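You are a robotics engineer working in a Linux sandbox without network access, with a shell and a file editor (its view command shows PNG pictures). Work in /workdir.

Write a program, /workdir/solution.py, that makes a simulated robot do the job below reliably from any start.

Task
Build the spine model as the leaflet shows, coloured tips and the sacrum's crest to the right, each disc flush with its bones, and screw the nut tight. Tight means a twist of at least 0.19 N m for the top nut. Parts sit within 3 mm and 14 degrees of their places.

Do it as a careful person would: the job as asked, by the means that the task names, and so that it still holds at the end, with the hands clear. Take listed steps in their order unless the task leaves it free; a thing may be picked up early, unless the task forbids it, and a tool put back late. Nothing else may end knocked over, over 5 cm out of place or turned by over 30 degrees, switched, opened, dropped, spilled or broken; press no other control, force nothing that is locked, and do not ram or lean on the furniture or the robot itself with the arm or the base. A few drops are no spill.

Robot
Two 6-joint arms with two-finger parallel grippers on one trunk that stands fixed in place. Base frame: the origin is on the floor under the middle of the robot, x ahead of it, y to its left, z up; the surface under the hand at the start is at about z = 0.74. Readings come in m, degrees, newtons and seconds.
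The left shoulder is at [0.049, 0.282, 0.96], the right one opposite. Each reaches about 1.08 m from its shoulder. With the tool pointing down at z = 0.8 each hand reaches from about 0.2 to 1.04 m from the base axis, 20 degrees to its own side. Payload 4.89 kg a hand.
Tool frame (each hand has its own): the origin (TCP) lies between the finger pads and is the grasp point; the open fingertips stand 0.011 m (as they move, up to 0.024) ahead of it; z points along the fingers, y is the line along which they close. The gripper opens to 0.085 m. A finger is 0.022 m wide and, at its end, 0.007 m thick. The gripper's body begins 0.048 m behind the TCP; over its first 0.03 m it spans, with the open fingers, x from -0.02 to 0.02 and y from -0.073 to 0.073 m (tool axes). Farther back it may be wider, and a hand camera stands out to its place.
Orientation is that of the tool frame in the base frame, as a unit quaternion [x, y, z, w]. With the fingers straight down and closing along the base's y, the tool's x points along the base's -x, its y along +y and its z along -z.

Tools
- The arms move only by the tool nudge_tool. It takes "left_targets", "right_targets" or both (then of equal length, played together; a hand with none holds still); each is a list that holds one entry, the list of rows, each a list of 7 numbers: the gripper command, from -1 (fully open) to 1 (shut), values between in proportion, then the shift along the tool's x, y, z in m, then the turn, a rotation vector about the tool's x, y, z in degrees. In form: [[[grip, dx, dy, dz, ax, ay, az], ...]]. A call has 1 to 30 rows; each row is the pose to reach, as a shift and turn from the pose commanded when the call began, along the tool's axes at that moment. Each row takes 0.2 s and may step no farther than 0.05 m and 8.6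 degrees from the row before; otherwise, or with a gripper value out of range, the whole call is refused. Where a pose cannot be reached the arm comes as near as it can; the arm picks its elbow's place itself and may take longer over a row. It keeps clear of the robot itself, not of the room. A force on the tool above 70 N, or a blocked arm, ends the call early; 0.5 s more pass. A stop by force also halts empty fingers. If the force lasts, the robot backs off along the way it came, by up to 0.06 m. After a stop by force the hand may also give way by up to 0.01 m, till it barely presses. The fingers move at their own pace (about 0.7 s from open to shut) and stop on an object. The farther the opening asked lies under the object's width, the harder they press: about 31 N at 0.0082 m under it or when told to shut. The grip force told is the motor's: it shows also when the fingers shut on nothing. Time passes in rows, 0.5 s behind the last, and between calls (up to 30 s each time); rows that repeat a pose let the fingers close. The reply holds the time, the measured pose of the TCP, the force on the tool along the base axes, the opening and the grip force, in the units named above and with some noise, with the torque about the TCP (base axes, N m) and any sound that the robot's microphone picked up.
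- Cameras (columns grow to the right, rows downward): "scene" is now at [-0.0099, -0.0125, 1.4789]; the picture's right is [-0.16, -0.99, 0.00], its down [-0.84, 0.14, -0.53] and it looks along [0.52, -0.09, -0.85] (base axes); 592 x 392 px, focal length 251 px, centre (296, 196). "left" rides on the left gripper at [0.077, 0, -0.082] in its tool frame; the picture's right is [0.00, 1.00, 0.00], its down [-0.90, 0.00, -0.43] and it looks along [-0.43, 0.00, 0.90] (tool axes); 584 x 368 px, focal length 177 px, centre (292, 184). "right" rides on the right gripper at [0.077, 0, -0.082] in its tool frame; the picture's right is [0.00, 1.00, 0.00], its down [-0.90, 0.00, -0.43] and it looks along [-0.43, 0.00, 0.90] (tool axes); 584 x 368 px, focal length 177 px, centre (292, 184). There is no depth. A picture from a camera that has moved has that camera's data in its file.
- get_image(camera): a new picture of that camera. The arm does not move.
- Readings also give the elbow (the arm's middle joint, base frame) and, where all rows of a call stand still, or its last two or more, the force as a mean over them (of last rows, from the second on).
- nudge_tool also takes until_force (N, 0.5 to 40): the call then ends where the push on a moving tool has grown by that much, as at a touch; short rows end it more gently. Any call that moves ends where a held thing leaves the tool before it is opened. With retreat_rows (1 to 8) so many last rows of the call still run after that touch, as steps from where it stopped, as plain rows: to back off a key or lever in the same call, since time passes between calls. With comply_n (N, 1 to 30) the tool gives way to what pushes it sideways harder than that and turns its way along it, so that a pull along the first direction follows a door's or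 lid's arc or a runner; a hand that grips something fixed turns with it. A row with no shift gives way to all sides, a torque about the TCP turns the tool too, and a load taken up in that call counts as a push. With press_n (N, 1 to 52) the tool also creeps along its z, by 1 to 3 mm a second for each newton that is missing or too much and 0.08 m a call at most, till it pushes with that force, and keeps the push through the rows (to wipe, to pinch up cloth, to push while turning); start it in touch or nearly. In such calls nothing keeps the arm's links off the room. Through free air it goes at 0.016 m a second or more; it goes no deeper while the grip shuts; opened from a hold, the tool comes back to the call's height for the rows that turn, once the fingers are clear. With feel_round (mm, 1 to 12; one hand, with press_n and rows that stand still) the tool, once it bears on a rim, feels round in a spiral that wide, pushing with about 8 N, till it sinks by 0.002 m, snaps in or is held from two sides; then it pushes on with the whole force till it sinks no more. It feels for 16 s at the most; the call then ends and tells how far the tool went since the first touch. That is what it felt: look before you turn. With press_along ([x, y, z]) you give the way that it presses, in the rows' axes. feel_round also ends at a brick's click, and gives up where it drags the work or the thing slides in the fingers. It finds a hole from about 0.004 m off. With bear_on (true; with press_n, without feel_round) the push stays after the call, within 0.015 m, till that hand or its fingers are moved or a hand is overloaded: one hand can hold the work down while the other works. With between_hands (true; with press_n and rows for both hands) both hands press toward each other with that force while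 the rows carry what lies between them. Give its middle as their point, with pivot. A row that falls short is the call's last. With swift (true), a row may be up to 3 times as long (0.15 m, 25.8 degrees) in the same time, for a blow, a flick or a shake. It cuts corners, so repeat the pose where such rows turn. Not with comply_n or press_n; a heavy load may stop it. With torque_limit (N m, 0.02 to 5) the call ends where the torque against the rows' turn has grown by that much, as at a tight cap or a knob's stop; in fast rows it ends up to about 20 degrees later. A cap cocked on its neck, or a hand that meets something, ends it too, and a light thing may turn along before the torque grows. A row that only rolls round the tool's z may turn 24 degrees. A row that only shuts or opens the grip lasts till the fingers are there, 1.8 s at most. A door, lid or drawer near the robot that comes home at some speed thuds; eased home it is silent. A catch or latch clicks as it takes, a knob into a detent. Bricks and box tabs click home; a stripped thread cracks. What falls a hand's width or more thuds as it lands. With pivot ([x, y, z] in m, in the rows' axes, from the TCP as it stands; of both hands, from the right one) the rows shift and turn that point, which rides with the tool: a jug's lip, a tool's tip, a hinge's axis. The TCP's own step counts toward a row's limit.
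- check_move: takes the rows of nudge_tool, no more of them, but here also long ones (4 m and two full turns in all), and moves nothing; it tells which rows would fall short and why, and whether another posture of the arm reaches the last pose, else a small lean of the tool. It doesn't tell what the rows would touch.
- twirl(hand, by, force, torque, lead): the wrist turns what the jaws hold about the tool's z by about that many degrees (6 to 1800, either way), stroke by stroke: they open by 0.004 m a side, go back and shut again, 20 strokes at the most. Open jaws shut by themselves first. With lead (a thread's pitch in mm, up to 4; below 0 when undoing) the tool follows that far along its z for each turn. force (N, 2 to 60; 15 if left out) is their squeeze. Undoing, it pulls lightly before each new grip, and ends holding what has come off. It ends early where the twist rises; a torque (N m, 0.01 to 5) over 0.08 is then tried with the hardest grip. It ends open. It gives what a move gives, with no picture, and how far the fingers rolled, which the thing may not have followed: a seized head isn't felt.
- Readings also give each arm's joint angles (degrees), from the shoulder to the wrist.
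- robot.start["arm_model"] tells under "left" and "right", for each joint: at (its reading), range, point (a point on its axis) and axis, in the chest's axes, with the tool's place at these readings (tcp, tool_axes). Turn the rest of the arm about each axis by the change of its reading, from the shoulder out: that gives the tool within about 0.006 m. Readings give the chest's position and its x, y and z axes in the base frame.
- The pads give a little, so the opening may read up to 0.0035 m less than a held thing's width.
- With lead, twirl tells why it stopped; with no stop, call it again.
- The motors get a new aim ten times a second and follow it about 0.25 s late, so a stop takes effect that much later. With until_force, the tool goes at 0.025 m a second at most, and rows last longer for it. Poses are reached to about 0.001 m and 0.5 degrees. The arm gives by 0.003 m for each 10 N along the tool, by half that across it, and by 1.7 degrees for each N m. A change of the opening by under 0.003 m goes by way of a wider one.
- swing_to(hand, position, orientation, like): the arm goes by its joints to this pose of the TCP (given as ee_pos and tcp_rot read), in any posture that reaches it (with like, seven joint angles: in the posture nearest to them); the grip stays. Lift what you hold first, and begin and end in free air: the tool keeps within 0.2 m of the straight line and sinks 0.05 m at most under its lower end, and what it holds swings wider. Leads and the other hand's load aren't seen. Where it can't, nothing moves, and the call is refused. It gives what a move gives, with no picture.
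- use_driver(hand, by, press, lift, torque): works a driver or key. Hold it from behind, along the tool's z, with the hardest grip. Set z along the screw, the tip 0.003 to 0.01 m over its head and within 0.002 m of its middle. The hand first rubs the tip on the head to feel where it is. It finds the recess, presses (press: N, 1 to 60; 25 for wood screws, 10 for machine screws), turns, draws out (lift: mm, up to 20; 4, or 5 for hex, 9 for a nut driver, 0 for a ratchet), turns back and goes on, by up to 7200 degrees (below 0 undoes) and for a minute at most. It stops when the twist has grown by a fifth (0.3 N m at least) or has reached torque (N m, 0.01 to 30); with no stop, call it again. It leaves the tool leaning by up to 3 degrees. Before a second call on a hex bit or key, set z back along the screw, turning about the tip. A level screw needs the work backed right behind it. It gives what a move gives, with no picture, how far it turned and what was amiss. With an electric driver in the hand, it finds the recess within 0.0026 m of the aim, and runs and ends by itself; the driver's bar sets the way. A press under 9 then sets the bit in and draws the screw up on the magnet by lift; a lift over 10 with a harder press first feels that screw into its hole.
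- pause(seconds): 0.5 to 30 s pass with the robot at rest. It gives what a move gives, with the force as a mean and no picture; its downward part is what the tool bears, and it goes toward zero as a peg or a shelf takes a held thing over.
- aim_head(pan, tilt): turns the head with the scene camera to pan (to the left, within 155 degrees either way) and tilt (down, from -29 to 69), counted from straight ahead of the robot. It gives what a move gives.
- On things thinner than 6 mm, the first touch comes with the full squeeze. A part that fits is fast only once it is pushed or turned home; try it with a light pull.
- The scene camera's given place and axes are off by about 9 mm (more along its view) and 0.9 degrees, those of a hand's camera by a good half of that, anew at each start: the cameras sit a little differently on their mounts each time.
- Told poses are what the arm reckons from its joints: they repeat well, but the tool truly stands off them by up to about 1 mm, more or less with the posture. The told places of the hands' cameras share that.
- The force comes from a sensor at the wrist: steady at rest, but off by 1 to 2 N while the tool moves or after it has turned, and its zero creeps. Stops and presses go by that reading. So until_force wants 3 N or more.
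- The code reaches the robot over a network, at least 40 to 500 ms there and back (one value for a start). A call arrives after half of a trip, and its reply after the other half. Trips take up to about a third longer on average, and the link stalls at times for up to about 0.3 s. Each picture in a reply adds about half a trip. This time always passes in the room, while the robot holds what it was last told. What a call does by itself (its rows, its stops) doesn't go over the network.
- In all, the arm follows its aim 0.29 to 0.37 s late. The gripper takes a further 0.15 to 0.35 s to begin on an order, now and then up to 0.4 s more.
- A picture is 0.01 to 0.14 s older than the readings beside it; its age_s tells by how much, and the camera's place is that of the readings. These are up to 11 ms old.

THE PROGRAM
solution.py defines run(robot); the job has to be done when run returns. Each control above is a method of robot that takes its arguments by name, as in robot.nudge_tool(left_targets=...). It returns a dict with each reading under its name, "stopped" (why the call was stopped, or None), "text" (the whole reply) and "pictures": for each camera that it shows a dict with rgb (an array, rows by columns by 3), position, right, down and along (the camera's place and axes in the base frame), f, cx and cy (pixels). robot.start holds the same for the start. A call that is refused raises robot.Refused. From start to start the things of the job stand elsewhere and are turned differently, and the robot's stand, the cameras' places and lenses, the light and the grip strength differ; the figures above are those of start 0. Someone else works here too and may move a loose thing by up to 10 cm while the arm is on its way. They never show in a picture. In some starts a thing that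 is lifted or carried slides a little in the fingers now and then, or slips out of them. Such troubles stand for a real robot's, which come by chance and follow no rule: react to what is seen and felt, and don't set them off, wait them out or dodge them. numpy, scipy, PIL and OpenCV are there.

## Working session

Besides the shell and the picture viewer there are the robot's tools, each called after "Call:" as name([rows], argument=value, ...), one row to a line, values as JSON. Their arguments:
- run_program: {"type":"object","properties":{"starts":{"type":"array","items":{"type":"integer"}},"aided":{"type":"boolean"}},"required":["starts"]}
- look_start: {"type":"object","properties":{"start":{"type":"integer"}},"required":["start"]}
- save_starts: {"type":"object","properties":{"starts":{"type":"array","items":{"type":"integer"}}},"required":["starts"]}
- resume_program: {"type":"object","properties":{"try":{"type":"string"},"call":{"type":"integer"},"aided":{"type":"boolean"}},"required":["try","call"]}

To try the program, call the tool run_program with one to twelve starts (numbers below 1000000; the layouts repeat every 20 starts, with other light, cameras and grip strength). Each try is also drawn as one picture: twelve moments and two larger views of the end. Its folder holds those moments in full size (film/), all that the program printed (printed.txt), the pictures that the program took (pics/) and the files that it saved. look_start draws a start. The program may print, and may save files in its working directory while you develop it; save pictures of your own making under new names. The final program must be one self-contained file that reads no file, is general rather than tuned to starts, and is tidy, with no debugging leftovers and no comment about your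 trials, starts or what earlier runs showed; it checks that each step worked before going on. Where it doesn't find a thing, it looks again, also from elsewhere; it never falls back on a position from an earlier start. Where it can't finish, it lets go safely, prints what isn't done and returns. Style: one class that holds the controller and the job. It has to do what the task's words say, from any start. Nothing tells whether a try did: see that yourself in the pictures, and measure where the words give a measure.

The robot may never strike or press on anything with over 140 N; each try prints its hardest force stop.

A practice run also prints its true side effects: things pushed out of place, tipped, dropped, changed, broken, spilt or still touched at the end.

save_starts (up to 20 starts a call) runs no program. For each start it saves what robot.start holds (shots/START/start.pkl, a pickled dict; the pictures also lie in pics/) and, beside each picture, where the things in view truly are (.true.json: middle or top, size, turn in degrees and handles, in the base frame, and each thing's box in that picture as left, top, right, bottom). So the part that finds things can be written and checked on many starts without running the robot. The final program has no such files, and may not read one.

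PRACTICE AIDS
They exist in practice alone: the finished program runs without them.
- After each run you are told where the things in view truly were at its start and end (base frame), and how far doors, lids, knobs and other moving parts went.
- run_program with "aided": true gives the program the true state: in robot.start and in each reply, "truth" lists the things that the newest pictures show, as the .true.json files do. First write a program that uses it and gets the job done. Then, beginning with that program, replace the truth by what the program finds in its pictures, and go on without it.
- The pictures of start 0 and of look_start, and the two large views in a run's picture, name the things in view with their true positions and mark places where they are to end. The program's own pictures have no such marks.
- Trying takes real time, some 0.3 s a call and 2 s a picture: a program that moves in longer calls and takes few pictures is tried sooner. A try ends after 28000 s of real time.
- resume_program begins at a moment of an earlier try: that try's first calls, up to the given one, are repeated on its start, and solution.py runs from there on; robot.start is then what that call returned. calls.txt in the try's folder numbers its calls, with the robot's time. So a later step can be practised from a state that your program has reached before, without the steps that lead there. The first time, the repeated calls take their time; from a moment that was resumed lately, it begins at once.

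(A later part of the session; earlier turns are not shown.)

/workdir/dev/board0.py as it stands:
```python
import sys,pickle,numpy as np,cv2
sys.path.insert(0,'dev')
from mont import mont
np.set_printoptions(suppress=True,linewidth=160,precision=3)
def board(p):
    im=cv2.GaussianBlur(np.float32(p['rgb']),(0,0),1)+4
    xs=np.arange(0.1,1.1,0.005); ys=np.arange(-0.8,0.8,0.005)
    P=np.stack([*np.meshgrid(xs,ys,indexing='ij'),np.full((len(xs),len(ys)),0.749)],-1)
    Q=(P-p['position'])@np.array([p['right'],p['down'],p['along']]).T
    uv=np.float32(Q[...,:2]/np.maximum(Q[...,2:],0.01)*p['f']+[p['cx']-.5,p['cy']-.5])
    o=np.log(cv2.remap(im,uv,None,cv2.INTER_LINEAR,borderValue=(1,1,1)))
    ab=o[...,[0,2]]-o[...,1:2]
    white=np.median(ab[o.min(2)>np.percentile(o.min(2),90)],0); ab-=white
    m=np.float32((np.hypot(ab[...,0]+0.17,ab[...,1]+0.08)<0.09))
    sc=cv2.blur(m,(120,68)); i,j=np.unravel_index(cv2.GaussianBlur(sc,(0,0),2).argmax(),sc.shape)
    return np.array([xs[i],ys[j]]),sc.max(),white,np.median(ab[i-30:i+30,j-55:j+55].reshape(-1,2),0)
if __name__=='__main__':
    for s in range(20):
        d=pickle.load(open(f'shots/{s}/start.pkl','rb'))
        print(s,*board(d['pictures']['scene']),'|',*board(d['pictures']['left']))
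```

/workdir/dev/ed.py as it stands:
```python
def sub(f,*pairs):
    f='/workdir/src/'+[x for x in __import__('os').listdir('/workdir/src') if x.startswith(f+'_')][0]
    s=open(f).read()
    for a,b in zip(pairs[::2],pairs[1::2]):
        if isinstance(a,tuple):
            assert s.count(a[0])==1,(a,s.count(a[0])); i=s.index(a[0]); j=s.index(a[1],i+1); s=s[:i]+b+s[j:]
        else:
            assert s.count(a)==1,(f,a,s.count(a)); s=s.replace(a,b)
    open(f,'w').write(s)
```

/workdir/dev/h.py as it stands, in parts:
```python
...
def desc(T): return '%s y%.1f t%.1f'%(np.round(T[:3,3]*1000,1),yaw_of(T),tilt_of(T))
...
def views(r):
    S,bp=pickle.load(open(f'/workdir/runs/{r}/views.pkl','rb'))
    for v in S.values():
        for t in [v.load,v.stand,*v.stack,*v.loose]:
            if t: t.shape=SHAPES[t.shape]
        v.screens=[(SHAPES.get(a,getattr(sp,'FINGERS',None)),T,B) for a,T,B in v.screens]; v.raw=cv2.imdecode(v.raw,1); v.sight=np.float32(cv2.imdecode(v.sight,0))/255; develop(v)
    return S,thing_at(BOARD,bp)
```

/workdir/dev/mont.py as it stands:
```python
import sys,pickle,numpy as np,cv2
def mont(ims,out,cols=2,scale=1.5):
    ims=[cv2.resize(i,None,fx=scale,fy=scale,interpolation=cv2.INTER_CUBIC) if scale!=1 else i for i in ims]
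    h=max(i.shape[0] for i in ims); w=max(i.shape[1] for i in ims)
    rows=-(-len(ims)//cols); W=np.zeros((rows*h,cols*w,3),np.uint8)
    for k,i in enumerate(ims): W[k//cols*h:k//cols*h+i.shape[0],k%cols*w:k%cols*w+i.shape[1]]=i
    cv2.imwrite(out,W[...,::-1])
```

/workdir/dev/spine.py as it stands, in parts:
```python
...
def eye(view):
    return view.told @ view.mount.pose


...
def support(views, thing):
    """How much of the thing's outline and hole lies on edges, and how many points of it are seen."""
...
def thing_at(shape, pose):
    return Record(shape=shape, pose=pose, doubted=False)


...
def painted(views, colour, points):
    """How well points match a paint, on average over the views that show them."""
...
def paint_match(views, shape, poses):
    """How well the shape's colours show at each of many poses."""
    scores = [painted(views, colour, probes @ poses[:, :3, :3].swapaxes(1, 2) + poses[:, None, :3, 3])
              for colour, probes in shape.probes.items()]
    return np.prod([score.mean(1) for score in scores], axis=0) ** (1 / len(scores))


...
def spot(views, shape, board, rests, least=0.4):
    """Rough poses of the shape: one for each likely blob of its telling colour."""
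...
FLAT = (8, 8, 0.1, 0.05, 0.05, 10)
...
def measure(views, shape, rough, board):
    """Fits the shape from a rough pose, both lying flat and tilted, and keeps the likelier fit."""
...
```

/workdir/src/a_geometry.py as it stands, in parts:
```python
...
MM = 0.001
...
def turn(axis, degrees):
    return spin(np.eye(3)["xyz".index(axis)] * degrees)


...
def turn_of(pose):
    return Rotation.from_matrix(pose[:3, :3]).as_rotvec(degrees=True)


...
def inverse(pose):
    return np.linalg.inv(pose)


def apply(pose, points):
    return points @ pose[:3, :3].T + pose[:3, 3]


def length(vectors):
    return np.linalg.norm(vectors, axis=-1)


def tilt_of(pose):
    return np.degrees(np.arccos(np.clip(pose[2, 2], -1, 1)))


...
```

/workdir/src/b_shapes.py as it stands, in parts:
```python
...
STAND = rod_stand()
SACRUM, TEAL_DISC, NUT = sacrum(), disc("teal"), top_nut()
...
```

```bash
cd /workdir && sed -n 1,360p src/e_builder.py
```

```text
# --------------------------------------------------------------------------------------- job

# Heading, lean and the lens's place over the board for the left hand; the right one mirrors them.
SURVEY = [(180, 12, (0, 0.15, 0.42)), (180, 0, (-0.12, 0.17, 0.24)), (90, -15, (-0.1, 0.36, 0.24)),
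          (180, 15, (0.08, 0.2, 0.27)), (-90, 30, (0.06, 0.3, 0.25)), (-75, 45, (0.1, 0.14, 0.3))]
DETOURS = [[], [(0.45, 0.2, 1.15)], [(0.32, 0.3, 1.05)], [(0.55, 0.45, 1.2)]]
SAFE_HEIGHT = 1.09
HOVER = 0.07
LONGEST_SLIDE = 0.045
NUT_TORQUE, TIGHT, NUT_PITCH = 0.3, 0.2, 1.0
SEEN = 0.43


class SpineBuilder:
    """A step that fails raises RuntimeError; the part is then put down or found, and tried anew."""

    def __init__(self, robot):
        self.robot = robot
        self.state = robot.start
        self.aim = {hand: self.told(hand) for hand in SIDES}
        self.opening = dict.fromkeys(SIDES, WIDE_OPEN)
        self.mounts = {camera: Record(pose=np.eye(4), gain=None) for camera in (*SIDES, "scene")}
        self.board = self.stand = None
        self.fixtures, self.loose, self.stack = [], [], []
        self.hand = "right"
        self.load = None
        self.tried = Counter()
        self.unseen = 0

    # ---- moving

    def told(self, hand):
        pose = shift(self.state[hand + "_ee_pos"])
        pose[:3, :3] = Rotation.from_quat(self.state[hand + "_tcp_rot"]).as_matrix()
        return pose

    @property
    def tool(self):
        return self.aim[self.hand]

    @property
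    def width(self):
        return self.state[self.hand + "_grip_width"]

    @property
    def due(self):
        return LEAFLET[len(self.stack)]

    def rest(self):
        """Lets the arm come to a stand, and takes out part of what it is off its aim."""
        self.state = self.robot.pause(seconds=0.5)
        self.aim[self.hand] = shift(0.2 * (self.told(self.hand) - self.tool)[:3, 3]) @ self.tool
        self.check_grip()

    def holds_load(self):
        return self.load and self.width > self.load.width / 2

    def check_grip(self):
        if self.load and not self.holds_load():
            raise RuntimeError(f"the {self.load.shape.name} has left the fingers")

    def rows(self, poses):
        rows, before = [], np.zeros(3)
        for pose in poses:
            step = inverse(self.tool) @ pose
            twist = turn_of(step)
            if length(twist - before) > 180:
                twist *= 1 - 360 / length(twist)
            rows.append(np.r_[1 - 2 * self.opening[self.hand] / WIDE_OPEN, step[:3, 3], twist].tolist())
            before = twist
        return {self.hand + "_targets": [rows]}

    def follow(self, poses, force=None):
        """Runs through the poses; with a force, tells whether a touch ended the move."""
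        guard, count = ({"until_force": force}, 30) if force else ({}, 20)
        for first in range(0, len(poses), count):
            chunk = poses[first:first + count]
            self.state = self.robot.nudge_tool(**self.rows(chunk), **guard)
            stop = self.state["stopped"]
            short = length((self.told(self.hand) - chunk[-1])[:3, 3]) > 0.012
            self.aim[self.hand] = self.told(self.hand) if stop else chunk[-1]
            self.check_grip()
            if stop and force:
                return True
            if stop or short:
                raise RuntimeError(stop or "the arm fell short")
        return False

    def glide(self, goal, pace=0.025, force=None):
        start = self.tool
        way, twist = goal[:3, 3] - start[:3, 3], turn_of(inverse(start) @ goal)
        count = int(max(length(way) / pace, length(twist) / 6)) + 1
        return self.follow([shift(way * share) @ start @ spin(twist * share)
                            for share in np.arange(1, count + 1) / count], force)

        self.opening[self.hand] = min(opening, WIDE_OPEN)
        self.follow([self.tool])

    def rise(self, height=SAFE_HEIGHT):
        self.glide(lifted(self.hand, self.tool, height))

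    def routes(self, goal, above):
        """Ways to the goal, from the direct one to ones that rise, go round and come down again."""
        hand, start = self.hand, self.tool
        heights = [above] + [height for height in (0.9, 0.98, 1.06, 1.12, 1.2) if height > above]
        for detour, height, straight in product(DETOURS, heights, (True, False)):
            stops = [lifted(hand, start, height), *(mirrored(hand, at(DOWN, place)) for place in detour),
                     lifted(hand, goal, height)]
            legs = [np.linspace(start, stops[0], 40), *(sweep(hand, *ends, straight) for ends in zip(stops, stops[1:])),
                    np.linspace(stops[-1], goal, 40)]
            yield [pose for leg in legs for pose in paced(leg)]

    def travel(self, goal, above=0.0):
        """Takes the hand and its load to the goal by the first way that keeps clear of everything."""
        hand, points = self.hand, self.obstacles(self.hand)
        width = max(self.width, self.opening[hand])
        ends = [(pose, self.gap(hand, pose, width, points, self.load)) for pose in (self.tool, goal)]
        lowest = min(self.tool[2, 3], goal[2, 3], TABLE_HEIGHT + 0.11) - 0.008

        def clear(pose):
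            need = min(0.03, *(0.7 * gap + 0.25 * apart(pose, end) for end, gap in ends))
            gap = self.gap(hand, pose, width, points, self.load)
            return gap >= min(need, 1.5 * need) - MM and pose[2, 3] > lowest

        for route in self.routes(goal, above):
            joints = [joints_for(hand, pose, slack=4) for pose in [self.tool] + route]
            if any(angles is None for angles in joints) or abs(np.diff(joints, axis=0)).max(initial=0) > 40:
                continue
            if all(map(clear, route)) and self.reaches(route):
                self.follow(route)
                return
        raise RuntimeError("no clear way for the arm")

    def reaches(self, poses):
        """Asks the robot whether its own body is in the way."""
        poses = poses[::-1][::len(poses) // 30 + 1][::-1]
        return not poses or "fall short" not in self.robot.check_move(**self.rows(poses))["text"]

    def park(self):
        self.travel(PARKED[self.hand])

    def use(self, hand):
        if hand != self.hand:
            self.park()
            self.hand = hand

    # ---- room

    def obstacles(self, hand, but=None):
        """Points on everything that the arm has to keep off."""
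        clouds = [apply(thing.pose, thing.shape.skin) for thing in self.things() if thing is not but]
        return np.concatenate([parked_arm("left" if hand == "right" else "right"), *self.fixtures, *clouds])

    def things(self):
        return ([self.stand, *self.stack] if self.stand else []) + self.loose

    def gap(self, hand, tool, width, points, load=None):
        """The least distance from the points to the arm, the hand and its load, or the table to the wrist."""
        joints = joints_for(hand, tool, slack=4)
        if joints is None:
            return -1.0
        links = posture(hand, joints)[1]
        near = apply(inverse(tool), points)
        near = near[(abs(near - [0.02, 0, -0.06]) < [0.115, 0.11, 0.175 if load else 0.12]).all(1)]
        gaps = [link_gap(links, points[points[:, 2] > links[..., 2].min() - 0.1]),
                box_gap(hand_boxes(round(width, 3)), near), box_gap(CAMERA_BOX, apply(inverse(CAMERA), near)),
                min(links[..., 2].min() - 0.05, apply(tool, BULGES)[:, 2].min()) - TABLE_HEIGHT - BOARD_THICKNESS]
        if load:
            gaps.append(box_gap(load.shape.boxes, apply(inverse(load.in_hand), near)))
        return min(gaps)

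    # ---- seeing

    def view_of(self, camera, picture):
        told = shift(picture["position"])
        told[:3, :3] = Rotation.from_matrix(np.c_[picture["right"], picture["down"], picture["along"]]).as_matrix()
        view = Record(raw=picture["rgb"], told=told, mount=self.mounts[camera], focal=picture["f"], screens=[],
                      centre=np.array([picture["cx"], picture["cy"]]) - 0.5, tool=self.told(self.hand))
        if camera in SIDES:
            view.screens.append((None, view.tool, hand_boxes(round(self.width, 3))[:11]))
        rows, columns = view.raw.shape[:2]
        rays = (grid(np.arange(2, rows, 4), np.arange(2, columns, 4))[..., ::-1] - view.centre) / view.focal
        shown = unhidden(view, apply(eye(view), np.insert(rays, 2, 1, axis=2).reshape(-1, 3)))
        view.sight = cv2.resize(np.float32(shown).reshape(rays.shape[:2]), (columns, rows))
        view.screens += [(thing.shape, thing.pose, thing.shape.boxes) for thing in self.things()]
        if self.load:
            view.screens.append((self.load.shape, view.tool @ self.load.in_hand, self.load.shape.boxes))
        develop(view)
        return view

    def look(self):
        self.rest()
        return self.view_of(self.hand, self.robot.get_image(camera=self.hand)["pictures"][self.hand])

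    def look_from(self, places):
        """A view from each (heading, lean, place of the lens) that the hand in use can get to."""
        if not self.load:
            self.opening[self.hand] = WIDE_OPEN
        for heading, lean, place in places:
            pose = shift(place) @ leaning(heading, lean) @ shift(-LENS)
            if self.gap(self.hand, pose, WIDE_OPEN, self.obstacles(self.hand), self.load) > 0.01:
                with suppress(RuntimeError):
                    self.travel(pose)
                    yield self.look()

    def look_round(self, offset=(0, 0, 0)):
        """Views of the whole board from both hands; they keep above the rod while it is not known."""
        views, stand = [], self.stand
        if not stand:
            self.rise()
        for hand in sorted(SIDES, key=lambda name: name != self.hand)[:1 if self.load else 2]:
            self.use(hand)
            side = SIDES[hand]
            for heading, lean, place in SURVEY:
                place = apply(self.board.pose, np.add(place, offset) * [1, side, 1])
                if not self.stand:
                    place[2] = max(place[2], SAFE_HEIGHT + (0.14 if self.load else 0.09))
                views += self.look_from([(heading * side, lean, place)])
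                if views and self.mounts[hand].gain is None:
                    balance(views[-1:], self.board)
                if views and not self.stand and not self.stack:
                    self.stand = next((thing_at(STAND, levelled(pose, self.board.pose[2, 3]))
                                       for pose in spot(views, STAND, self.board, [np.eye(4)], 0.6)), None)
        self.stand = stand
        if len(views) < 3:
            raise RuntimeError("the hands cannot look over the board")
        return views

    def locate_board(self):
        for head in (None, (0, 55), (25, 50), (-25, 50)):
            if head:
                self.robot.aim_head(pan=head[0], tilt=head[1])
            view = self.view_of("scene", self.robot.get_image(camera="scene")["pictures"]["scene"])
            balance([view])
            share, pose = find_board([view])
            if share > 0.25:
                self.board = thing_at(BOARD, pose)
                return
        raise RuntimeError("the kit's board is not in sight")

    def survey(self):
        """Finds the board, the stand and the parts, and from them how the hand cameras sit."""
        for self.hand in SIDES:
            self.rise()
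            self.park()
        self.locate_board()
        views = self.look_round()
        self.board.pose = find_board(views)[1]
        for hand in SIDES:
            balance([view for view in views if view.mount is self.mounts[hand]], self.board)
        for view in views:
            del view.screens[1:]
        mounts = [(self.mounts[hand], (5, 5, 5, 0.5, 0.5, 0.5)) for hand in SIDES]
        fit(views, [(self.board, (10, 10, 2, 0.01, 0.01, 3))] + mounts, (8, 6, 4, 3, 2, 1.5))
        self.fixtures = [find_leaflet(views, self.board, aside) for aside in (0, -0.55)]
        self.fixtures.append(apply(self.board.pose, BOARD_PEG))
        self.identify(views)
        flat = [thing for thing in (self.board, *self.things()) if tilt_of(thing.pose) < 0.5]
        fit(views, [(thing, (3, 3, 3, 0.02, 0.02, 3)) for thing in flat] + mounts, (2, 2, 1.5, 1.5))
        self.board.pose[2, 3] = np.median([thing.pose[2, 3] for thing in flat])
        for thing in self.things():
            thing.pose = measure(views, thing.shape, thing.pose, self.board).pose

    def missing(self):
        wanted = [STAND] + LEAFLET[len(self.stack):]
        for thing in filter(None, (self.stand, self.load, *self.loose)):
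            wanted.remove(thing.shape)
        return wanted

    def is_new(self, thing):
        return not any(overlap(thing, other) for other in self.things())

    def identify(self, views, thorough=False):
        """Looks in the views for whatever has no known place; if thorough, also for fallen parts."""
        for shape in {shape.name: shape for shape in self.missing()}.values():
            roughs = spot(views, shape, self.board, [np.eye(4), *(shape.rests if thorough else ())])
            if thorough and self.stand and shape is self.due and shape is not NUT:
                roughs = [*roughs, self.stand.pose @ shift(UP * SQUARE_TOP)]
            found = []
            for rough in roughs:
                if self.is_new(thing_at(shape, rough)):
                    found.append(measure(views, shape, rough, self.board))
                if not thorough and sum(thing.score > 0.65 for thing in found) >= self.missing().count(shape):
                    break
            for thing in sorted(found, key=lambda thing: -thing.score):
                if thing.score > SEEN and shape in self.missing() and self.is_new(thing):
                    thing.views = views
                    if shape is STAND:
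                        self.place_stand(thing)
                    else:
                        self.loose.append(thing)
        self.unseen = len(self.missing())

    def place_stand(self, stand):
        self.stand = stand
        for part in self.stack:
            part.pose = stand.pose @ part.seat

    def find(self):
        """Looks again, from other places each time, if a thing has got lost or one that is needed is unknown."""
        for offset in ((0, 0, 0), (-0.04, 0.12, 0.05), (0.04, -0.08, 0.12), None):
            at_hand = self.stand and any(part.shape is self.due for part in self.loose)
            if at_hand and len(self.missing()) <= self.unseen:
                return
            if offset:
                views = self.look_round(offset)
                self.forget([thing for thing in self.things() if is_gone(views, thing)])
                if self.stand and self.due is not NUT and self.due in self.missing():
                    self.is_seated(views)
                self.identify(views, thorough=True)
        raise LookupError(f"the {self.due.name if self.stand else 'stand'} is nowhere to be seen")

    def keep_track(self, view):
        """Calls for a new look round, once for each thing, if the view does not show it where it was."""
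        for thing in (self.stand, *self.loose):
            if not thing.doubted and is_gone([view], thing):
                thing.doubted, self.unseen = True, -1
                raise RuntimeError(f"the {thing.shape.name} is not seen where it was")

    def forget(self, things):
        self.loose = [part for part in self.loose if not any(part is thing for thing in things)]
        if any(self.stand is thing for thing in things):
            self.stand = None

    def check_load(self, view):
        """Measures how the part sits in the fingers; it counts as tilted only if that fits far better."""
        load = self.load
        pivot = view.tool @ shift(0, 0, fingertip(self.width) - 0.006)
        before = view.tool @ load.in_hand
        guesses = [(before, UNTILTED), (before, FREE)]
        guesses += [(shift(-UP * slide * MM) @ pivot @ turn("y", angle) @ inverse(pivot) @ before, FREE)
                    for slide, angle in product((0, 7, 15, 25), (0, 15, -15, 35, -35, 60, -60))]
        best, load.width = 0.4, self.width
        doubt = 0.1 if load.shape.height > 0.02 else 0.18
        for index, (pose, spread) in enumerate(guesses):
            part = thing_at(load.shape, pose)
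            fit([view], [(part, spread)], (8, 6, 4, 3, 2, 1.5, 1.5)[index < 2:])
            score = support([view], part)[0] - doubt * (spread is FREE)
            if score > best:
                best, load.in_hand = score, inverse(view.tool) @ part.pose
            if index and best > 0.6:
                break
        if best <= 0.4:
            raise RuntimeError(f"the {load.shape.name} cannot be made out between the fingers")

    # ---- planning

    def seat(self, yaw):
        """Where the next part belongs, in the stand's frame."""
        return shift(UP * (PLATE_TOP + sum(part.shape.height for part in self.stack))) @ turn("z", yaw)

    def delivery(self, hand, shape, hold, width, yaws=None):
        """The least height over its seat to which a part so held can be lowered, and the yaw for it."""
        points, options = self.obstacles(hand), [(np.inf, 0, 0)]
        for yaw in yaws or shape.yaws:
            seated = self.stand.pose @ self.seat(yaw) @ hold
            top = ROD_TOP + 0.04 - self.seat(yaw)[2, 3]
            if seated[2, 0] < -0.55 or shape is NUT and tilt_of(seated @ DOWN) > 8:
                continue
```

```bash
cd /workdir && sed -n 361,712p src/e_builder.py; cat src/z_debug.py; cat dev/build.sh; cat dev/f4.py; cat dev/f2.py
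```

```text
            if len(list(self.lookouts(hand, shift(UP * top) @ seated, width, points))) < 2:
                continue
            for lift in [*np.arange(top, 0.007, -0.012), 0.006, 0]:
                tool = shift(UP * lift) @ seated
                joints = joints_for(hand, tool)
                if joints is None or self.gap(hand, tool, width + 0.012, points) < 0.004:
                    break
                if shape is NUT or self.seat(yaw)[2, 3] + lift < SQUARE_TOP - 0.008:
                    options.append((lift, abs(joints[5]), yaw))
        return min(options)[::2]

    def access(self, hand, tool, width, points, part):
        """The cheapest way down to a grasp of a part at this pose: its cost, pose, opening and way up."""
        if tool[2, 2] > -0.5 or abs(tool[2, 1]) > 0.75:
            return None
        way = UP - tool[:3, 1] * tool[2, 1] if tilt_of(part) < 45 else -tool[:3, 2]
        way /= length(way)
        lifts = [way * step for step in (0, 0.015, 0.035, HOVER)] + [way * HOVER + UP * step for step in (0.06, 0.13)]
        if any(joints_for(hand, shift(lift) @ tool) is None for lift in lifts):
            return None
        options = []
        for spare, cost in ((0.02, 0), (0.013, 0.7), (0.007, 3)):
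            corners = apply(tool, np.concatenate([hand_corners(round(w, 3)) for w in (width, width + spare)]))
            sunk = max((floor_under(self.board, corners) - corners[:, 2]).max() + 0.7 * MM, 0)
            if sunk > 3 * MM:
                continue
            raised = shift(way * sunk) @ tool
            room = min(self.gap(hand, shift(lift) @ raised, width + spare, points) - min(length(lift) / 6, 0.012) for lift in lifts)
            beside = apply(inverse(self.board.pose), corners)
            cost += 4 * (np.minimum(abs(beside[:, 1]) - BOARD_HALF[1] - 0.05, 0.055) > beside[:, 2].clip(0) ).any()
            if room > -2 * MM:
                cost += 1.5 * sunk / MM + 8 * max(1 - room / 0.01, 0) ** 2
                options.append(Record(cost=cost, hand=hand, tool=raised, opening=width + spare, way=way))
        return min(options, key=lambda option: option.cost, default=None)

    def choices(self, shape):
        """The hands and grips for a part, each with its cost: low if it can go straight down the rod so."""
        for hand, grasp in product(SIDES, shape.grips):
            slide = self.delivery(hand, shape, grasp.tool, grasp.width)[0] if self.stand else np.inf
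            if slide <= LONGEST_SLIDE:
                yield hand, grasp, grasp.cost + max(slide - 0.007, 0) * 100 + 2 * (grasp.lean < 0)
            else:
                yield hand, grasp, grasp.cost + 6 + abs(grasp.lean) / 25

    def best_pick(self, part, choices):
        points = {hand: self.obstacles(hand, but=part) for hand in SIDES}
        best = Record(cost=np.inf)
        for hand, grasp, cost in sorted(choices, key=lambda choice: choice[2]):
            cost += 0.4 * (hand != self.hand) + self.tried[hand, id(grasp)]
            cost += 5 * max(-SIDES[hand] * part.pose[1, 3] - 0.1, 0)
            tool = part.pose @ grasp.tool
            slope = np.degrees(tool[2, 1] - grasp.tool[2, 1])
            for roll in (0, slope.clip(-10, 10))[:1 + (abs(slope) > 5)]:
                if cost + abs(roll) / 5 < best.cost:
                    pivot = shift(apply(part.pose, grasp.centre))
                    rolled = pivot @ spin(np.cross(UP, tool[:3, 1]) * roll) @ inverse(pivot) @ tool
                    option = self.access(hand, rolled, grasp.width, points[hand], part.pose)
                    if option and option.cost + cost + abs(roll) / 5 < best.cost:
                        best = option
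                        best.cost, best.part, best.grasp = option.cost + cost + abs(roll) / 5, part, grasp
        return best

    def plan(self, shape):
        """The best pick of such a part: straight for the rod, or else to put it down more handily."""
        choices = list(self.choices(shape))
        pick = min((self.best_pick(part, choices) for part in self.loose if part.shape is shape), key=lambda pick: pick.cost)
        if pick.cost == np.inf:
            raise LookupError(f"no hand can get at the {shape.name}")
        return pick

    def resting_place(self):
        """A free place on the board for the load, from which it is easily taken to the rod."""
        part, hand, points = self.load, self.hand, self.obstacles(self.hand)
        rest = part.origin.grasp.rest
        low, high = box_round(apply(rest, part.shape.vertices))
        rest = at(rest, -np.r_[(low + high)[:2] / 2, low[2]])
        places = points_of(*(np.arange(0.03 - half, half - 0.029, 0.02) for half in BOARD_HALF), [0])
        places, others = apply(self.board.pose, places), cKDTree(points[points[:, 2] < 0.9, :2])
        room = others.query(places[:, :2])[0] - (high - low)[:2].min() / 2
        choices = list(self.choices(part.shape))
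        enough = part.origin.grasp.cost + 3
        best = Record(cost=np.inf)
        while room.max() > 0 and best.cost > enough:
            place = places[room.argmax()]
            room[length(places - place) < 0.035] = 0
            enough += 0.3
            for yaw in range(0, 360, 30):
                pose = at(turn("z", yaw), place) @ rest
                clear = others.query(apply(pose, part.shape.skin)[:, :2])[0].min()
                cramped = max(0.025 - clear, 0) * 100 + 2 * (abs(floor_under(self.board, apply(pose, part.shape.skin)) - place[2]) > MM).any()
                option = clear > 0.004 and self.access(hand, pose @ inverse(part.in_hand), part.width, points, pose)
                if option and option.cost + cramped < best.cost:
                    option.cost += cramped + min(self.best_pick(thing_at(part.shape, pose), choices).cost, 40)
                    best = min(best, option, key=lambda entry: entry.cost)
        return best if best.cost < np.inf else part.origin

    # ---- handling

    def pick_up(self, pick):
        part = pick.part
        self.tried[pick.hand, id(pick.grasp)] += 2
        self.use(pick.hand)
        self.opening[self.hand] = pick.opening
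        planned, views = part.pose, []
        for lift in (pick.way * HOVER + UP * 0.13, pick.way * HOVER):
            self.travel(shift(lift) @ pick.tool)
            views.append(self.look())
            self.keep_track(views[-1])
        part.pose = measure(part.views + views, part.shape, part.pose, self.board).pose
        fit(views[-1:], [(part, (2, 2, 0.3, 0.05, 0.05, 1))], (3, 2, 1.5))
        if support(views[-1:], part)[0] < SEEN:
            self.forget([part])
            raise RuntimeError(f"the {part.shape.name} does not lie as expected")
        if part.shape is NUT:
            part.pose = part.pose @ turn("z", -yaw_of(inverse(planned) @ part.pose))
        change = inverse(planned) @ part.pose
        if length(change[:3, 3]) > 0.004 or length(turn_of(change)) > 6:
            part.views = part.views + views
            raise RuntimeError(f"the {part.shape.name} lies differently from what was planned for")
        self.tried[pick.hand, id(pick.grasp)] += 2
        tool = part.pose @ inverse(planned) @ pick.tool
        top = (part.shape.vertices - pick.grasp.centre) @ part.pose[2, :3]
        self.glide(shift(pick.way * min(top.max() + 0.022, HOVER)) @ tool)
        self.glide(tool, 0.005, force=6)
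        if length(self.tool[:3, 3] - tool[:3, 3]) > 2.5 * MM:
            self.glide(shift(pick.way * HOVER) @ tool)
            self.forget([part])
            raise RuntimeError(f"the hand met something on its way down to the {part.shape.name}")
        self.set_grip(0)
        self.forget([part])
        if abs(self.width - pick.grasp.width) > 0.005:
            raise RuntimeError(f"the fingers shut to {self.width:.3f} m, which is not the {part.shape.name}'s width")
        self.load = Record(shape=part.shape, in_hand=inverse(self.told(self.hand)) @ part.pose,
                           width=self.width, origin=pick)
        self.glide(shift(pick.way * 0.015) @ self.tool, 0.008)
        self.glide(shift(pick.way * HOVER) @ tool)

    def let_go(self, opening):
        self.load = None
        self.set_grip(opening)

    def put_down(self):
        """Lowers the load on a free place, or else on the one it came from, till it touches."""
        if not self.stand:
            self.identify(self.look_round())
        load, place = self.load, self.resting_place()
        try:
            self.travel(shift(place.way * HOVER) @ place.tool)
        except RuntimeError:
            place = load.origin
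            self.travel(shift(place.way * HOVER) @ place.tool)
        self.glide(place.tool, 0.003, force=5)
        pose = self.tool @ load.in_hand
        self.let_go(place.opening)
        self.glide(shift(place.way * HOVER) @ place.tool)
        views = [self.look()]
        found = measure(views, load.shape, pose, self.board)
        if found.score > SEEN:
            found.views = views
            self.loose.append(found)

    def over_rod(self, height, yaw):
        """The tool's pose that puts the load's lower end on the rod's axis at this height."""
        return self.stand.pose @ shift(UP * height) @ turn("z", yaw) @ inverse(self.load.in_hand)

    def lookouts(self, hand, above, width, points):
        """Poses turned like this one from which the camera sees the rod to either side of the load."""
        lens, across = apply(above, LENS), above[:3, 1]
        ahead = np.cross(UP, across) * np.sign(above[2, 0] - 0.2)
        to_tip = apply(self.stand.pose, UP * ROD_TOP) - lens
        for side in (-1, 1):
            poses = (shift(to_tip + to_tip[2] * (aside * side * across + back * ahead - UP)) @ above
                     for aside, back in ((0.6, 0.5), (0.35, 0.55), (0.6, 0.3)))
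            yield from islice((pose for pose in poses if self.gap(hand, pose, width, points) > 0.01), 1)

    def line_up(self, yaw):
        """Measures rod and load with the carrying hand's camera and stops just over the rod's tip."""
        views = []
        poses = self.lookouts(self.hand, self.over_rod(ROD_TOP + 0.018, yaw), self.width, self.obstacles(self.hand))
        for pose in sorted(poses, key=lambda pose: apart(pose, self.tool)):
            self.travel(pose, above=pose[2, 3])
            views.append(self.look())
        stand = thing_at(STAND, self.stand.pose)
        fit(views, [(stand, (3, 3, 0.1, 0.1, 0.1, 0.5))], (6, 4, 3, 2, 1.5, 1.5))
        if support(views, stand)[0] < SEEN:
            self.stand = None
            raise RuntimeError("the stand is not where it was")
        self.place_stand(thing_at(STAND, levelled(stand.pose @ shift(UP * SQUARE_TOP), self.stand.pose[2, 3])))
        self.check_load(views[-1])
        self.glide(self.over_rod(ROD_TOP + 0.018, yaw))
        self.glide(self.over_rod(ROD_TOP + 0.004, yaw), 0.003, force=4)

    def height_on_rod(self):
        return (inverse(self.stand.pose) @ self.tool @ self.load.in_hand)[2, 3]

    def lift_off_rod(self):
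        self.glide(shift(UP * (ROD_TOP + 0.018 - self.height_on_rod())) @ self.tool, 0.005)

    def dip(self, height, yaw, aside=(0, 0, 0)):
        """Lowers the load gently through a height on the rod, and tells whether it touched."""
        steps = (3, *range(3, -9, -1))
        return self.follow([shift(aside) @ self.over_rod(height + step * MM, yaw) for step in steps], force=4)

    def feel_past(self, height, yaw, pitch, count, depth=7.5 * MM, give=0.0):
        """Lowers the load past a step in the rod, trying places on a spiral till it sinks that deep.

        After each miss the spiral's middle gives way to the side force, by so much for each newton."""
        load, measured, middle = self.load, self.load.in_hand, np.zeros(3)
        for index in range(count):
            load.in_hand = measured @ shift(turn("z", 137.5 * index)[:3, 0] * pitch * np.sqrt(index) - middle)
            self.dip(height, yaw)
            if self.height_on_rod() < height - depth:
                return True
            force = np.clip(self.state[self.hand + "_ft_force"], -3, 3) * [1, 1, 0]
            middle += give * force @ (self.tool @ measured)[:3, :3]
        load.in_hand = measured
        return False

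    def thread(self, yaw):
        """Threads the load on the rod, takes it down and leaves it on its seat."""
        load, seat = self.load, self.seat(yaw)
        for twist in (0, 3, -3):
            self.line_up(yaw + twist)
            slide = self.delivery(self.hand, load.shape, inverse(load.in_hand), load.width, [yaw])[0]
            if slide > LONGEST_SLIDE + 0.015:
                raise RuntimeError(f"the {load.shape.name} has shifted in the fingers")
            if self.feel_past(ROD_TOP, yaw + twist, 1.3 * MM, 12):
                self.glide(self.over_rod(SQUARE_TOP + 0.004, yaw + twist), 0.002, force=4)
                if self.feel_past(SQUARE_TOP, yaw + twist, 0.25 * MM, 20, give=0.25 * MM):
                    break
            self.lift_off_rod()
        else:
            raise RuntimeError(f"the {load.shape.name} does not go on the rod")
        goal = min(seat[2, 3] + max(slide, 1.5 * MM), self.height_on_rod())
        for force in (8, 12, 16, 16, 16):
            if self.glide(self.over_rod(goal, yaw + twist), 0.005, force) and self.height_on_rod() > goal + 0.006:
                self.set_grip(load.width - 0.003)  # a lighter grip lets a cocked part straighten
            else:
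                break
        self.let_go(load.width + 0.012)
        self.rest()

    def is_seated(self, views):
        """Whether the views show the next part in its place; it then counts as built in."""
        seat = self.stand.pose @ self.seat(0)
        part = thing_at(self.due, seat)
        fit(views, [(part, (0.5, 0.5, 2, 0.1, 0.1, 0.1 if part.shape is NUT else 4))])
        miss = inverse(seat) @ part.pose
        seated = support(views, part)[0] > SEEN and abs(miss[2, 3]) < 3 * MM and abs(yaw_of(miss)) < 12
        if seated:
            part.seat = self.seat(yaw_of(miss))
            self.stack.append(part)
        return seated

    def check_seat(self):
        """Draws the hand back and looks, from up to three sides, whether the part is in its place."""
        top = apply(self.stand.pose @ self.seat(0), UP * self.due.height)
        heading = np.degrees(np.arctan2(self.tool[0, 1], -self.tool[1, 1]))
        self.rise(max(self.tool[2, 3], top[2]) + 0.04)
        places = ((angle, 40, apply(at(turn("z", angle), top), np.array([-0.11, 0, 0.15])))
                  for angle in heading + np.array([0, 40, -40, 80, -80, 120, -120, 160, -160]))
        views = []
        for view in islice(self.look_from(places), 3):
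            views.append(view)
            if self.is_seated(views):
                return
        raise RuntimeError(f"the {self.due.name} is not seen on its seat")

    def screw_on(self, yaw):
        """Sets the nut on the thread, runs it down and tightens it."""
        nut = self.load
        self.line_up(yaw)
        if self.dip(ROD_TOP, yaw, aside=self.tool[:3, 1] * 0.005):  # its rim on the tip tells its height
            nut.in_hand = nut.in_hand @ shift(UP * (ROD_TOP - self.height_on_rod()))
        if not self.feel_past(ROD_TOP, yaw, 0.5 * MM, 30, depth=4.5 * MM):
            raise RuntimeError("the nut does not go on the thread")
        self.let_go(nut.width + 0.008)
        self.tighten()

    def tighten(self):
        """Twirls the nut till the wrist feels the full torque, or the fingers have twice slipped on it."""
        place = apply(self.stand.pose @ self.seat(0), UP * (0.008 + fingertip(self.width)))
        torques = []
        for _ in range(7):
            self.glide(at(self.tool, place), 0.002, force=6)
            self.state = self.robot.twirl(hand=self.hand, by=900, force=15, torque=NUT_TORQUE, lead=NUT_PITCH)
            self.aim[self.hand] = self.told(self.hand)
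            stop = self.state["stopped"] or ""
            torques += [NUT_TORQUE] if "torque asked" in stop else map(float, re.findall(r"([\d.]+) N m", stop))
            if NUT_TORQUE in torques or sum(torque >= TIGHT for torque in torques) > 1:
                break
        self.set_grip(0.045)
        if max(torques, default=0) < TIGHT:
            raise RuntimeError("the nut does not get tight")

    # ---- the job

    def advance(self):
        """One attempt at the next part: it ends on the rod, or on the board ready for a better grip."""
        self.find()
        shape = self.due
        self.pick_up(self.plan(shape))
        self.check_load(self.look())
        slide, yaw = self.delivery(self.hand, shape, inverse(self.load.in_hand), self.load.width)
        if slide > LONGEST_SLIDE + 0.015:
            self.put_down()
        else:
            fit_on = self.screw_on if shape is NUT else self.thread
            fit_on(yaw)
            self.check_seat()
            self.tried.clear()

    def make_safe(self):
        """Puts down what the hand still holds and lifts it clear."""
        if self.holds_load():
            if self.stand and length((self.tool @ self.load.in_hand - self.stand.pose)[:2, 3]) < 0.02:
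                self.lift_off_rod()
            self.put_down()
        else:
            self.let_go(max(self.opening[self.hand], self.width + 0.012, 0.03))
            self.rise(min(self.tool[2, 3] + HOVER, SAFE_HEIGHT))

    def build(self):
        self.survey()
        attempts, troubled = [], False
        while len(self.stack) < len(LEAFLET):
            attempts.append(len(self.stack))
            if attempts.count(len(self.stack)) > 12:
                raise LookupError(f"the {self.due.name} could not be fitted")
            try:
                if troubled:
                    self.make_safe()
                self.advance()
                troubled = False
            except RuntimeError as trouble:
                print(f"Trying again: {trouble}.")
                troubled = True

    def run(self):
        try:
            self.build()
            print("The spine model is built and its nut is tight.")
        except (RuntimeError, LookupError, self.robot.Refused) as trouble:
            left = ", ".join(shape.name for shape in LEAFLET[len(self.stack):])
            print(f"Not done, as {trouble}. Still to fit: {left}.")
        with suppress(RuntimeError, self.robot.Refused):
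            self.make_safe()
            self.park()


def run(robot):
    SpineBuilder(robot).run()


import pickle, time, traceback
class Recorder:
    def __init__(s, robot):
        s.r = robot; s.Refused = robot.Refused; s.start = robot.start; s.f = open('rec.pkl', 'wb'); s.put('start', {}, robot.start)
    def put(s, name, kw, out):
        out = dict(out)
        out['pictures'] = {c: {**p, 'rgb': cv2.imencode('.png', p['rgb'])[1]} for c, p in out.get('pictures', {}).items()}
        who = [f.name for f in traceback.extract_stack() if f.filename == __file__]
        pickle.dump((name, kw, out, who), s.f); s.f.flush()
    def __getattr__(s, name):
        def call(**kw):
            try: out = getattr(s.r, name)(**kw)
            except s.r.Refused as e:
                s.put(name, kw, {'refused': str(e)}); raise
            s.put(name, kw, out); return out
        return call
def run(robot):
    try: SpineBuilder(Recorder(robot)).run()
    except Exception: print(traceback.format_exc()[-900:])
#!/bin/bash
cd /workdir; cat src/[a-y]_*.py > dev/spine.py
if [ "$1" = final ]; then cp dev/spine.py solution.py; fi
if [ "$1" = debug ]; then cat dev/spine.py src/z_debug.py > solution.py; fi
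from h import *
S,board=views('019_start19'); K=[k for k in S if 'look_round' in S[k].who and 'survey' not in S[k].who and k<240]; ims=[]
print(K,{k:desc(t.pose) for k in S if 220<k<250 for t in S[k].loose if t.shape is SACRUM})
for i in range(0,len(K),12):
    V=[S[k] for k in K[i:i+12]]; sh=SACRUM; F=[]; known=[V[-1].stand,*V[-1].loose]
    print({(tuple(t['centre']),t['yaw'],t['tilt']) for v in V for t in v.truth if 'sacrum' in t['name']})
    for rough in spot(V,sh,board,[np.eye(4),*sh.rests]):
        if not any(overlap(thing_at(sh,rough),o) for o in known): F.append(measure(V,sh,rough,board)); F[-1].rough=rough
    F.sort(key=lambda t:-t.score); print(len(F),' | '.join('%.2f %s (%.0f)'%(t.score,desc(t.pose),tilt_of(t.rough)) for t in F[:3]),[('%.2f'%support([v],F[0])[0],support([v],F[0])[1]) for v in V])
    if i==0: ims=[full(v,[F[0]],1) for v in V[:8]]
mont(ims,'/tmp/m.png',2,1)
from h import *
for r in sys.argv[1:]:
    S,board=views(r); K=[k for k in S if 'look_round' in S[k].who and 'survey' not in S[k].who]; V=[S[k] for k in K]; print(r); ims=[]
    known=[V[-1].stand,*V[-1].loose]
    for sh in [SACRUM,*LEAFLET[2:11:2],NUT]:
        t0=time.time(); F=[]
        for rough in spot(V,sh,board,[np.eye(4),*sh.rests]):
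            if not any(overlap(thing_at(sh,rough),o) for o in known): F.append(measure(V,sh,rough,board)); F[-1].rough=rough
        F.sort(key=lambda t:-t.score)
        print(' ',sh.name,'%.0fs'%(time.time()-t0),len(F),' | '.join('%.2f %s (%.0f)'%(t.score,desc(t.pose),tilt_of(t.rough)) for t in F[:3]))
        if F:
            W=sorted(V,key=lambda v:-support([v],F[0])[1])[:2]; ims+=[crop(v,[F[0]],200) for v in W]
    mont(ims,'/tmp/%s.png'%r,7,1)
```

```bash
cd /workdir/dev && cat > e8.py <<'EOF'
from ed import sub
sub('d', '''    tries = [(flat, FLAT)] if tilt_of(rough) < 40 else []
    if shape in (SACRUM, STAND):
        tries.append((flat @ middle @ turn("z", 180) @ inverse(middle), FLAT))
    fits = []
''', '''    reverse = middle @ turn("z", 180) @ inverse(middle)
    tries = [(flat, FLAT)] if tilt_of(rough) < 40 else []
    if shape in (SACRUM, STAND):
        tries.append((flat @ reverse, FLAT))
    fits = []
''', '''        for pose in [rough] + [thing.pose for thing in fits]:
''', '''        for pose in [rough] + [rough @ reverse] * (shape is SACRUM) + [thing.pose for thing in fits]:
''')
EOF
python e8.py && ./build.sh && export OMP_NUM_THREADS=1 && (time python f4.py) 2>&1 | tail -12
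```

```text
[81, 85, 89, 93, 97, 101, 107, 111, 115, 119, 123, 127, 131, 135, 139, 143, 147, 151, 157, 161, 165, 169, 173, 177, 181, 185, 189, 193, 197, 201, 207, 211, 215, 219, 223, 227] {232: '[689.3  41.1 761.3] y60.0 t81.5', 236: '[689.3  41.1 761.3] y60.0 t81.5', 242: '[689.6  40.3 763. ] y57.5 t87.2', 246: '[689.6  40.3 763. ] y57.5 t87.2'}
{((0.672, 0.016, 0.771), 90.0, 84)}
12 0.32 [679.8   6.1 808.2] y16.6 t162.8 (164) | 0.28 [688.6  42.1 764.7] y-99.6 t64.2 (64) | 0.21 [ 855.3 -448.8  807. ] y-66.3 t161.2 (165) [('0.30', 82), ('0.42', 9), ('0.52', 20), ('0.23', 128), ('0.44', 26), ('0.34', 117), ('0.51', 80), ('0.41', 9), ('0.12', 26), ('0.39', 132), ('0.21', 39), ('0.39', 111)]
{((0.672, 0.016, 0.771), 90.0, 84)}
8 0.38 [677.2   7.2 806.3] y-174.8 t159.5 (168) | 0.31 [690.   39.2 762. ] y-113.0 t67.8 (67) | 0.27 [795.9   2.  784.8] y44.2 t81.1 (66) [('0.43', 84), ('0.58', 33), ('0.11', 13), ('0.45', 130), ('0.00', 0), ('0.48', 101), ('0.56', 64), ('0.52', 30), ('0.00', 0), ('0.46', 95), ('0.00', 0), ('0.47', 70)]
{((0.672, 0.016, 0.771), 90.0, 84)}
15 0.61 [689.5  41.4 762.4] y57.8 t85.5 (60) | 0.58 [689.3  41.1 761.3] y60.0 t81.5 (70) | 0.39 [678.    9.8 807.2] y172.5 t160.8 (160) [('0.81', 45), ('0.75', 59), ('0.85', 53), ('0.80', 70), ('0.87', 76), ('0.90', 60), ('0.74', 51), ('0.64', 68), ('0.58', 74), ('0.60', 72), ('0.66', 76), ('0.75', 65)]

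real	0m41.028s
user	0m40.070s
sys	0m0.738s
```

```bash
cd /workdir/dev && cat > f5.py <<'EOF'
from h import *
S,board=views('019_start19'); K=[k for k in S if 'look_round' in S[k].who and 'survey' not in S[k].who and k<240]; ims=[]
T=[t for t in S[246].loose if t.shape is SACRUM][0].pose
for i in range(0,len(K),12):
    V=[S[k] for k in K[i:i+12]]; sh=SACRUM; F=[]; known=[V[-1].stand,*V[-1].loose]
    print('truth paint',paint_match(V,sh,T[None]), support(V,thing_at(sh,T)))
    for r in [np.eye(4),*sh.rests]:
      for rough in spot(V,sh,board,[r]):
        m=apply(rough,sh.skin.mean(0))-apply(T,sh.skin.mean(0))
        if length(m)<0.03:
            t=measure(V,sh,rough,board)
            print(' rest',desc(r),'rough',desc(rough),(m/MM).round(),turn_of(inverse(T)@rough).round(),paint_match(V,sh,rough[None]).round(2),'->',round(t.score,2),turn_of(inverse(T)@t.pose).round())
EOF
export OMP_NUM_THREADS=1; time python f5.py
```

```text
truth paint [0.761] (np.float64(0.6394900353632352), 673)
 rest [0. 0. 0.] y0.0 t0.0 rough [662.4  30.6 745.3] y37.7 t22.2 [-1.  8. 11.] [  5.  73. -29.] [0.82] -> 0.2 [-15.  87. -21.]
 rest [0. 0. 0.] y0.0 t80.0 rough [635.8   7.9 768.9] y171.2 t94.7 [ 3. -1.  1.] [127.   3.  -9.] [0.84] -> 0.16 [-48.  78. -56.]
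 rest [0. 0. 0.] y0.0 t180.0 rough [676.2  16.9 814.5] y-147.8 t161.9 [-2.  8. 11.] [ 12. -93. -45.] [0.9] -> 0.32 [  5. -95. -38.]
 rest [0. 0. 0.] y-148.0 t75.0 rough [688.1  44.8 761.5] y-92.9 t61.3 [-3.  9.  8.] [ -36.    3. -141.] [0.89] -> 0.29 [ -37.   -1. -143.]
 rest [0. 0. 0.] y148.0 t75.0 rough [628.9  23.  772.1] y-52.4 t84.7 [-4. 10.  6.] [  65. -132.   67.] [0.88] -> 0.11 [56. 73. 54.]
truth paint [0.845] (np.float64(0.6886438565158686), 526)
 rest [0. 0. 0.] y0.0 t0.0 rough [674.   30.5 738.1] y28.4 t19.1 [4. 9. 5.] [-10.  69. -29.] [0.83] -> 0.2 [112.  18. 116.]
 rest [0. 0. 0.] y0.0 t80.0 rough [635.4   9.5 762.5] y169.9 t88.5 [ 2.  1. -2.] [126.   7.  -3.] [0.88] -> 0.16 [-45.  80. -52.]
 rest [0. 0. 0.] y0.0 t180.0 rough [673.1  11.3 810.3] y173.2 t163.4 [-2.  5.  7.] [  9. -99. -37.] [0.9] -> 0.4 [  5. -99. -38.]
 rest [0. 0. 0.] y-148.0 t75.0 rough [688.2  46.3 763.3] y-101.3 t68.9 [-3.  8.  5.] [ -26.    3. -154.] [0.9] -> 0.33 [ -28.   -0. -160.]
 rest [0. 0. 0.] y148.0 t75.0 rough [629.7  21.7 766.1] y-31.0 t83.3 [-3. 10. -0.] [  43. -149.   75.] [0.89] -> 0.14 [77. 58. 77.]
truth paint [0.854] (np.float64(0.6804924614102299), 760)
 rest [0. 0. 0.] y0.0 t0.0 rough [662.8  15.  732.7] y51.1 t9.5 [-3.  0.  0.] [  5.  80. -10.] [0.91] -> 0.22 [120.   1. 126.]
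 rest [0. 0. 0.] y0.0 t80.0 rough [679.9  40.9 739.7] y59.3 t52.2 [ 0.  6. -4.] [ 9. 35. -4.] [0.91] -> 0.61 [0. 1. 1.]
 rest [0. 0. 0.] y0.0 t180.0 rough [672.6  14.4 807.5] y-177.1 t168.0 [-1.  6.  3.] [ 10. -97. -32.] [0.94] -> 0.4 [ 10. -97. -36.]
 rest [0. 0. 0.] y-148.0 t75.0 rough [690.2  42.7 759. ] y-104.9 t65.6 [-2.  6.  3.] [ -31.    0. -155.] [0.94] -> 0.61 [0. 2. 1.]
 rest [0. 0. 0.] y148.0 t75.0 rough [686.   49.3 755.5] y-133.5 t63.7 [8. 6. 1.] [ 39. -24. 144.] [0.92] -> 0.3 [ 43. -18. 159.]
real	0m21.761s
user	0m20.736s
sys	0m0.883s
```

```bash
cd /workdir/dev && cat > f6.py <<'EOF'
from h import *
import spine
S,board=views('019_start19'); K=[k for k in S if 'look_round' in S[k].who and 'survey' not in S[k].who and k<240]; ims=[]
T=[t for t in S[246].loose if t.shape is SACRUM][0].pose
old=spine.paint_match
def pm(views, shape, poses):
    s=old(views,shape,poses)
    if shape is STAND: return s
    cue=shape.probes[shape.cue]; m=cue.mean(0); d=cue-m
    halo=cue+d/length(d)[:,None]*float(sys.argv[1])*MM
    h=painted(views,shape.cue,halo @ poses[:, :3, :3].swapaxes(1, 2) + poses[:, None, :3, 3])
    return s-float(sys.argv[2])*((h**float(sys.argv[3])).mean(1)-0.3)
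spine.paint_match=pm
for i in range(0,len(K),12):
    V=[S[k] for k in K[i:i+12]]; sh=SACRUM; F=[]; known=[V[-1].stand,*V[-1].loose]
    print('truth paint',pm(V,sh,T[None]), support(V,thing_at(sh,T)))
    for r in [np.eye(4),*sh.rests]:
      for rough in spot(V,sh,board,[r]):
        m=apply(rough,sh.skin.mean(0))-apply(T,sh.skin.mean(0))
        if length(m)<0.03:
            t=measure(V,sh,rough,board)
            print(' rest',desc(r)[10:],(m/MM).round(),turn_of(inverse(T)@rough).round(),pm(V,sh,rough[None]).round(2),'->',round(t.score,2),turn_of(inverse(T)@t.pose).round())
EOF
export OMP_NUM_THREADS=1; python f6.py 7 1 2 > /tmp/a.txt & python f6.py 10 1 1 > /tmp/b.txt; wait; cat /tmp/a.txt /tmp/b.txt
```

```text
truth paint [0.588] (np.float64(0.6394900353632352), 673)
 rest  y0.0 t0.0 [-0.  7. 16.] [-24.  94. -25.] [0.67] -> 0.22 [-22.  86. -28.]
 rest  y0.0 t80.0 [ 4. -1.  6.] [ -3.  11. -12.] [0.72] -> 0.57 [-0.  2.  1.]
 rest  y0.0 t180.0 [-5. 12.  7.] [  34. -104.  -46.] [0.72] -> 0.3 [-111.  -13.   89.]
 rest  y-148.0 t75.0 [ 7. -2. 14.] [ -43. -123. -123.] [0.7] -> 0.24 [-90.  34.   2.]
 rest  y148.0 t75.0 [6. 3. 4.] [-33. 150. -78.] [0.74] -> 0.19 [-28. 149. -76.]
truth paint [0.599] (np.float64(0.6886438565158686), 526)
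 rest  y0.0 t0.0 [  3. -13.   9.] [109.  48.  90.] [0.7] -> 0.21 [-32.  83. -39.]
 rest  y0.0 t80.0 [-9.  9. -4.] [89.  3.  6.] [0.67] -> 0.19 [93.  2.  2.]
 rest  y0.0 t180.0 [2. 2. 4.] [  95.  -53. -107.] [0.69] -> 0.23 [-34.  83. -40.]
 rest  y-148.0 t75.0 [ 8. -4. 12.] [ -44. -126. -118.] [0.67] -> 0.22 [-91.  31.  12.]
 rest  y148.0 t75.0 [-6.  2.  5.] [-42. 169. -17.] [0.7] -> 0.26 [160.  39.   6.]
truth paint [0.585] (np.float64(0.6804924614102299), 760)
 rest  y0.0 t0.0 [-6. -0. 13.] [-24.  91. -19.] [0.62] -> 0.25 [-13.  87. -19.]
 rest  y0.0 t80.0 [5. 3. 8.] [-7. 15. -3.] [0.67] -> 0.57 [-0.  5.  2.]
 rest  y0.0 t180.0 [17.  1.  5.] [ 100.  -40. -112.] [0.65] -> 0.29 [ 105.  -42. -105.]
 rest  y-148.0 t75.0 [-1. 12.  9.] [ 50. 151.   7.] [0.64] -> 0.22 [-106.   34. -114.]
 rest  y148.0 t75.0 [-10.   7.  13.] [-37. 162. -18.] [0.63] -> 0.21 [152.  51.   9.]
truth paint [0.528] (np.float64(0.6394900353632352), 673)
 rest  y0.0 t0.0 [-1.  6. 14.] [ -6.  90. -18.] [0.56] -> 0.21 [117.  15. 112.]
 rest  y0.0 t80.0 [ 3. 16.  3.] [-50.  10.  -2.] [0.61] -> 0.22 [ 25.  79. 154.]
 rest  y0.0 t180.0 [-6. 11.  5.] [ 40. -96. -35.] [0.62] -> 0.36 [-107.  -15.   97.]
 rest  y-148.0 t75.0 [ 2. -4. 13.] [ 28. 140. 104.] [0.63] -> 0.18 [ 35. 138.  98.]
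 rest  y148.0 t75.0 [-7.  4. 14.] [-33. 165. -18.] [0.61] -> 0.18 [162.  29.  11.]
truth paint [0.551] (np.float64(0.6886438565158686), 526)
 rest  y0.0 t0.0 [8. 9. 8.] [-38.  73. -62.] [0.59] -> 0.21 [-47.  79. -54.]
 rest  y0.0 t80.0 [-5.  7. -5.] [92.  2.  4.] [0.62] -> 0.13 [-63.  71. -70.]
 rest  y0.0 t180.0 [ 0. 10.  7.] [ 20. -86. -40.] [0.61] -> 0.38 [  4. -97. -38.]
 rest  y-148.0 t75.0 [3. 7. 2.] [  -0.   75. -142.] [0.59] -> 0.18 [  -6.   69. -139.]
 rest  y148.0 t75.0 [-6. -2.  2.] [-50. 159.  -3.] [0.62] -> 0.17 [170.  45.  33.]
truth paint [0.559] (np.float64(0.6804924614102299), 760)
 rest  y0.0 t0.0 [6. 2. 6.] [-28.  92. -36.] [0.56] -> 0.26 [-25.  85. -32.]
 rest  y0.0 t80.0 [-5.  3. -1.] [91. 11. 10.] [0.62] -> 0.26 [ -24.  124. -113.]
 rest  y0.0 t180.0 [-4. 15.  9.] [ 28. -94. -50.] [0.63] -> 0.35 [-103.  -20.   91.]
 rest  y-148.0 t75.0 [-1. 14.  4.] [ 40. 152.   4.] [0.6] -> 0.21 [-112.   27. -119.]
 rest  y148.0 t75.0 [-10.  -1.  12.] [-32. 167.  31.] [0.6] -> 0.3 [-133.   -7.  -33.]
```

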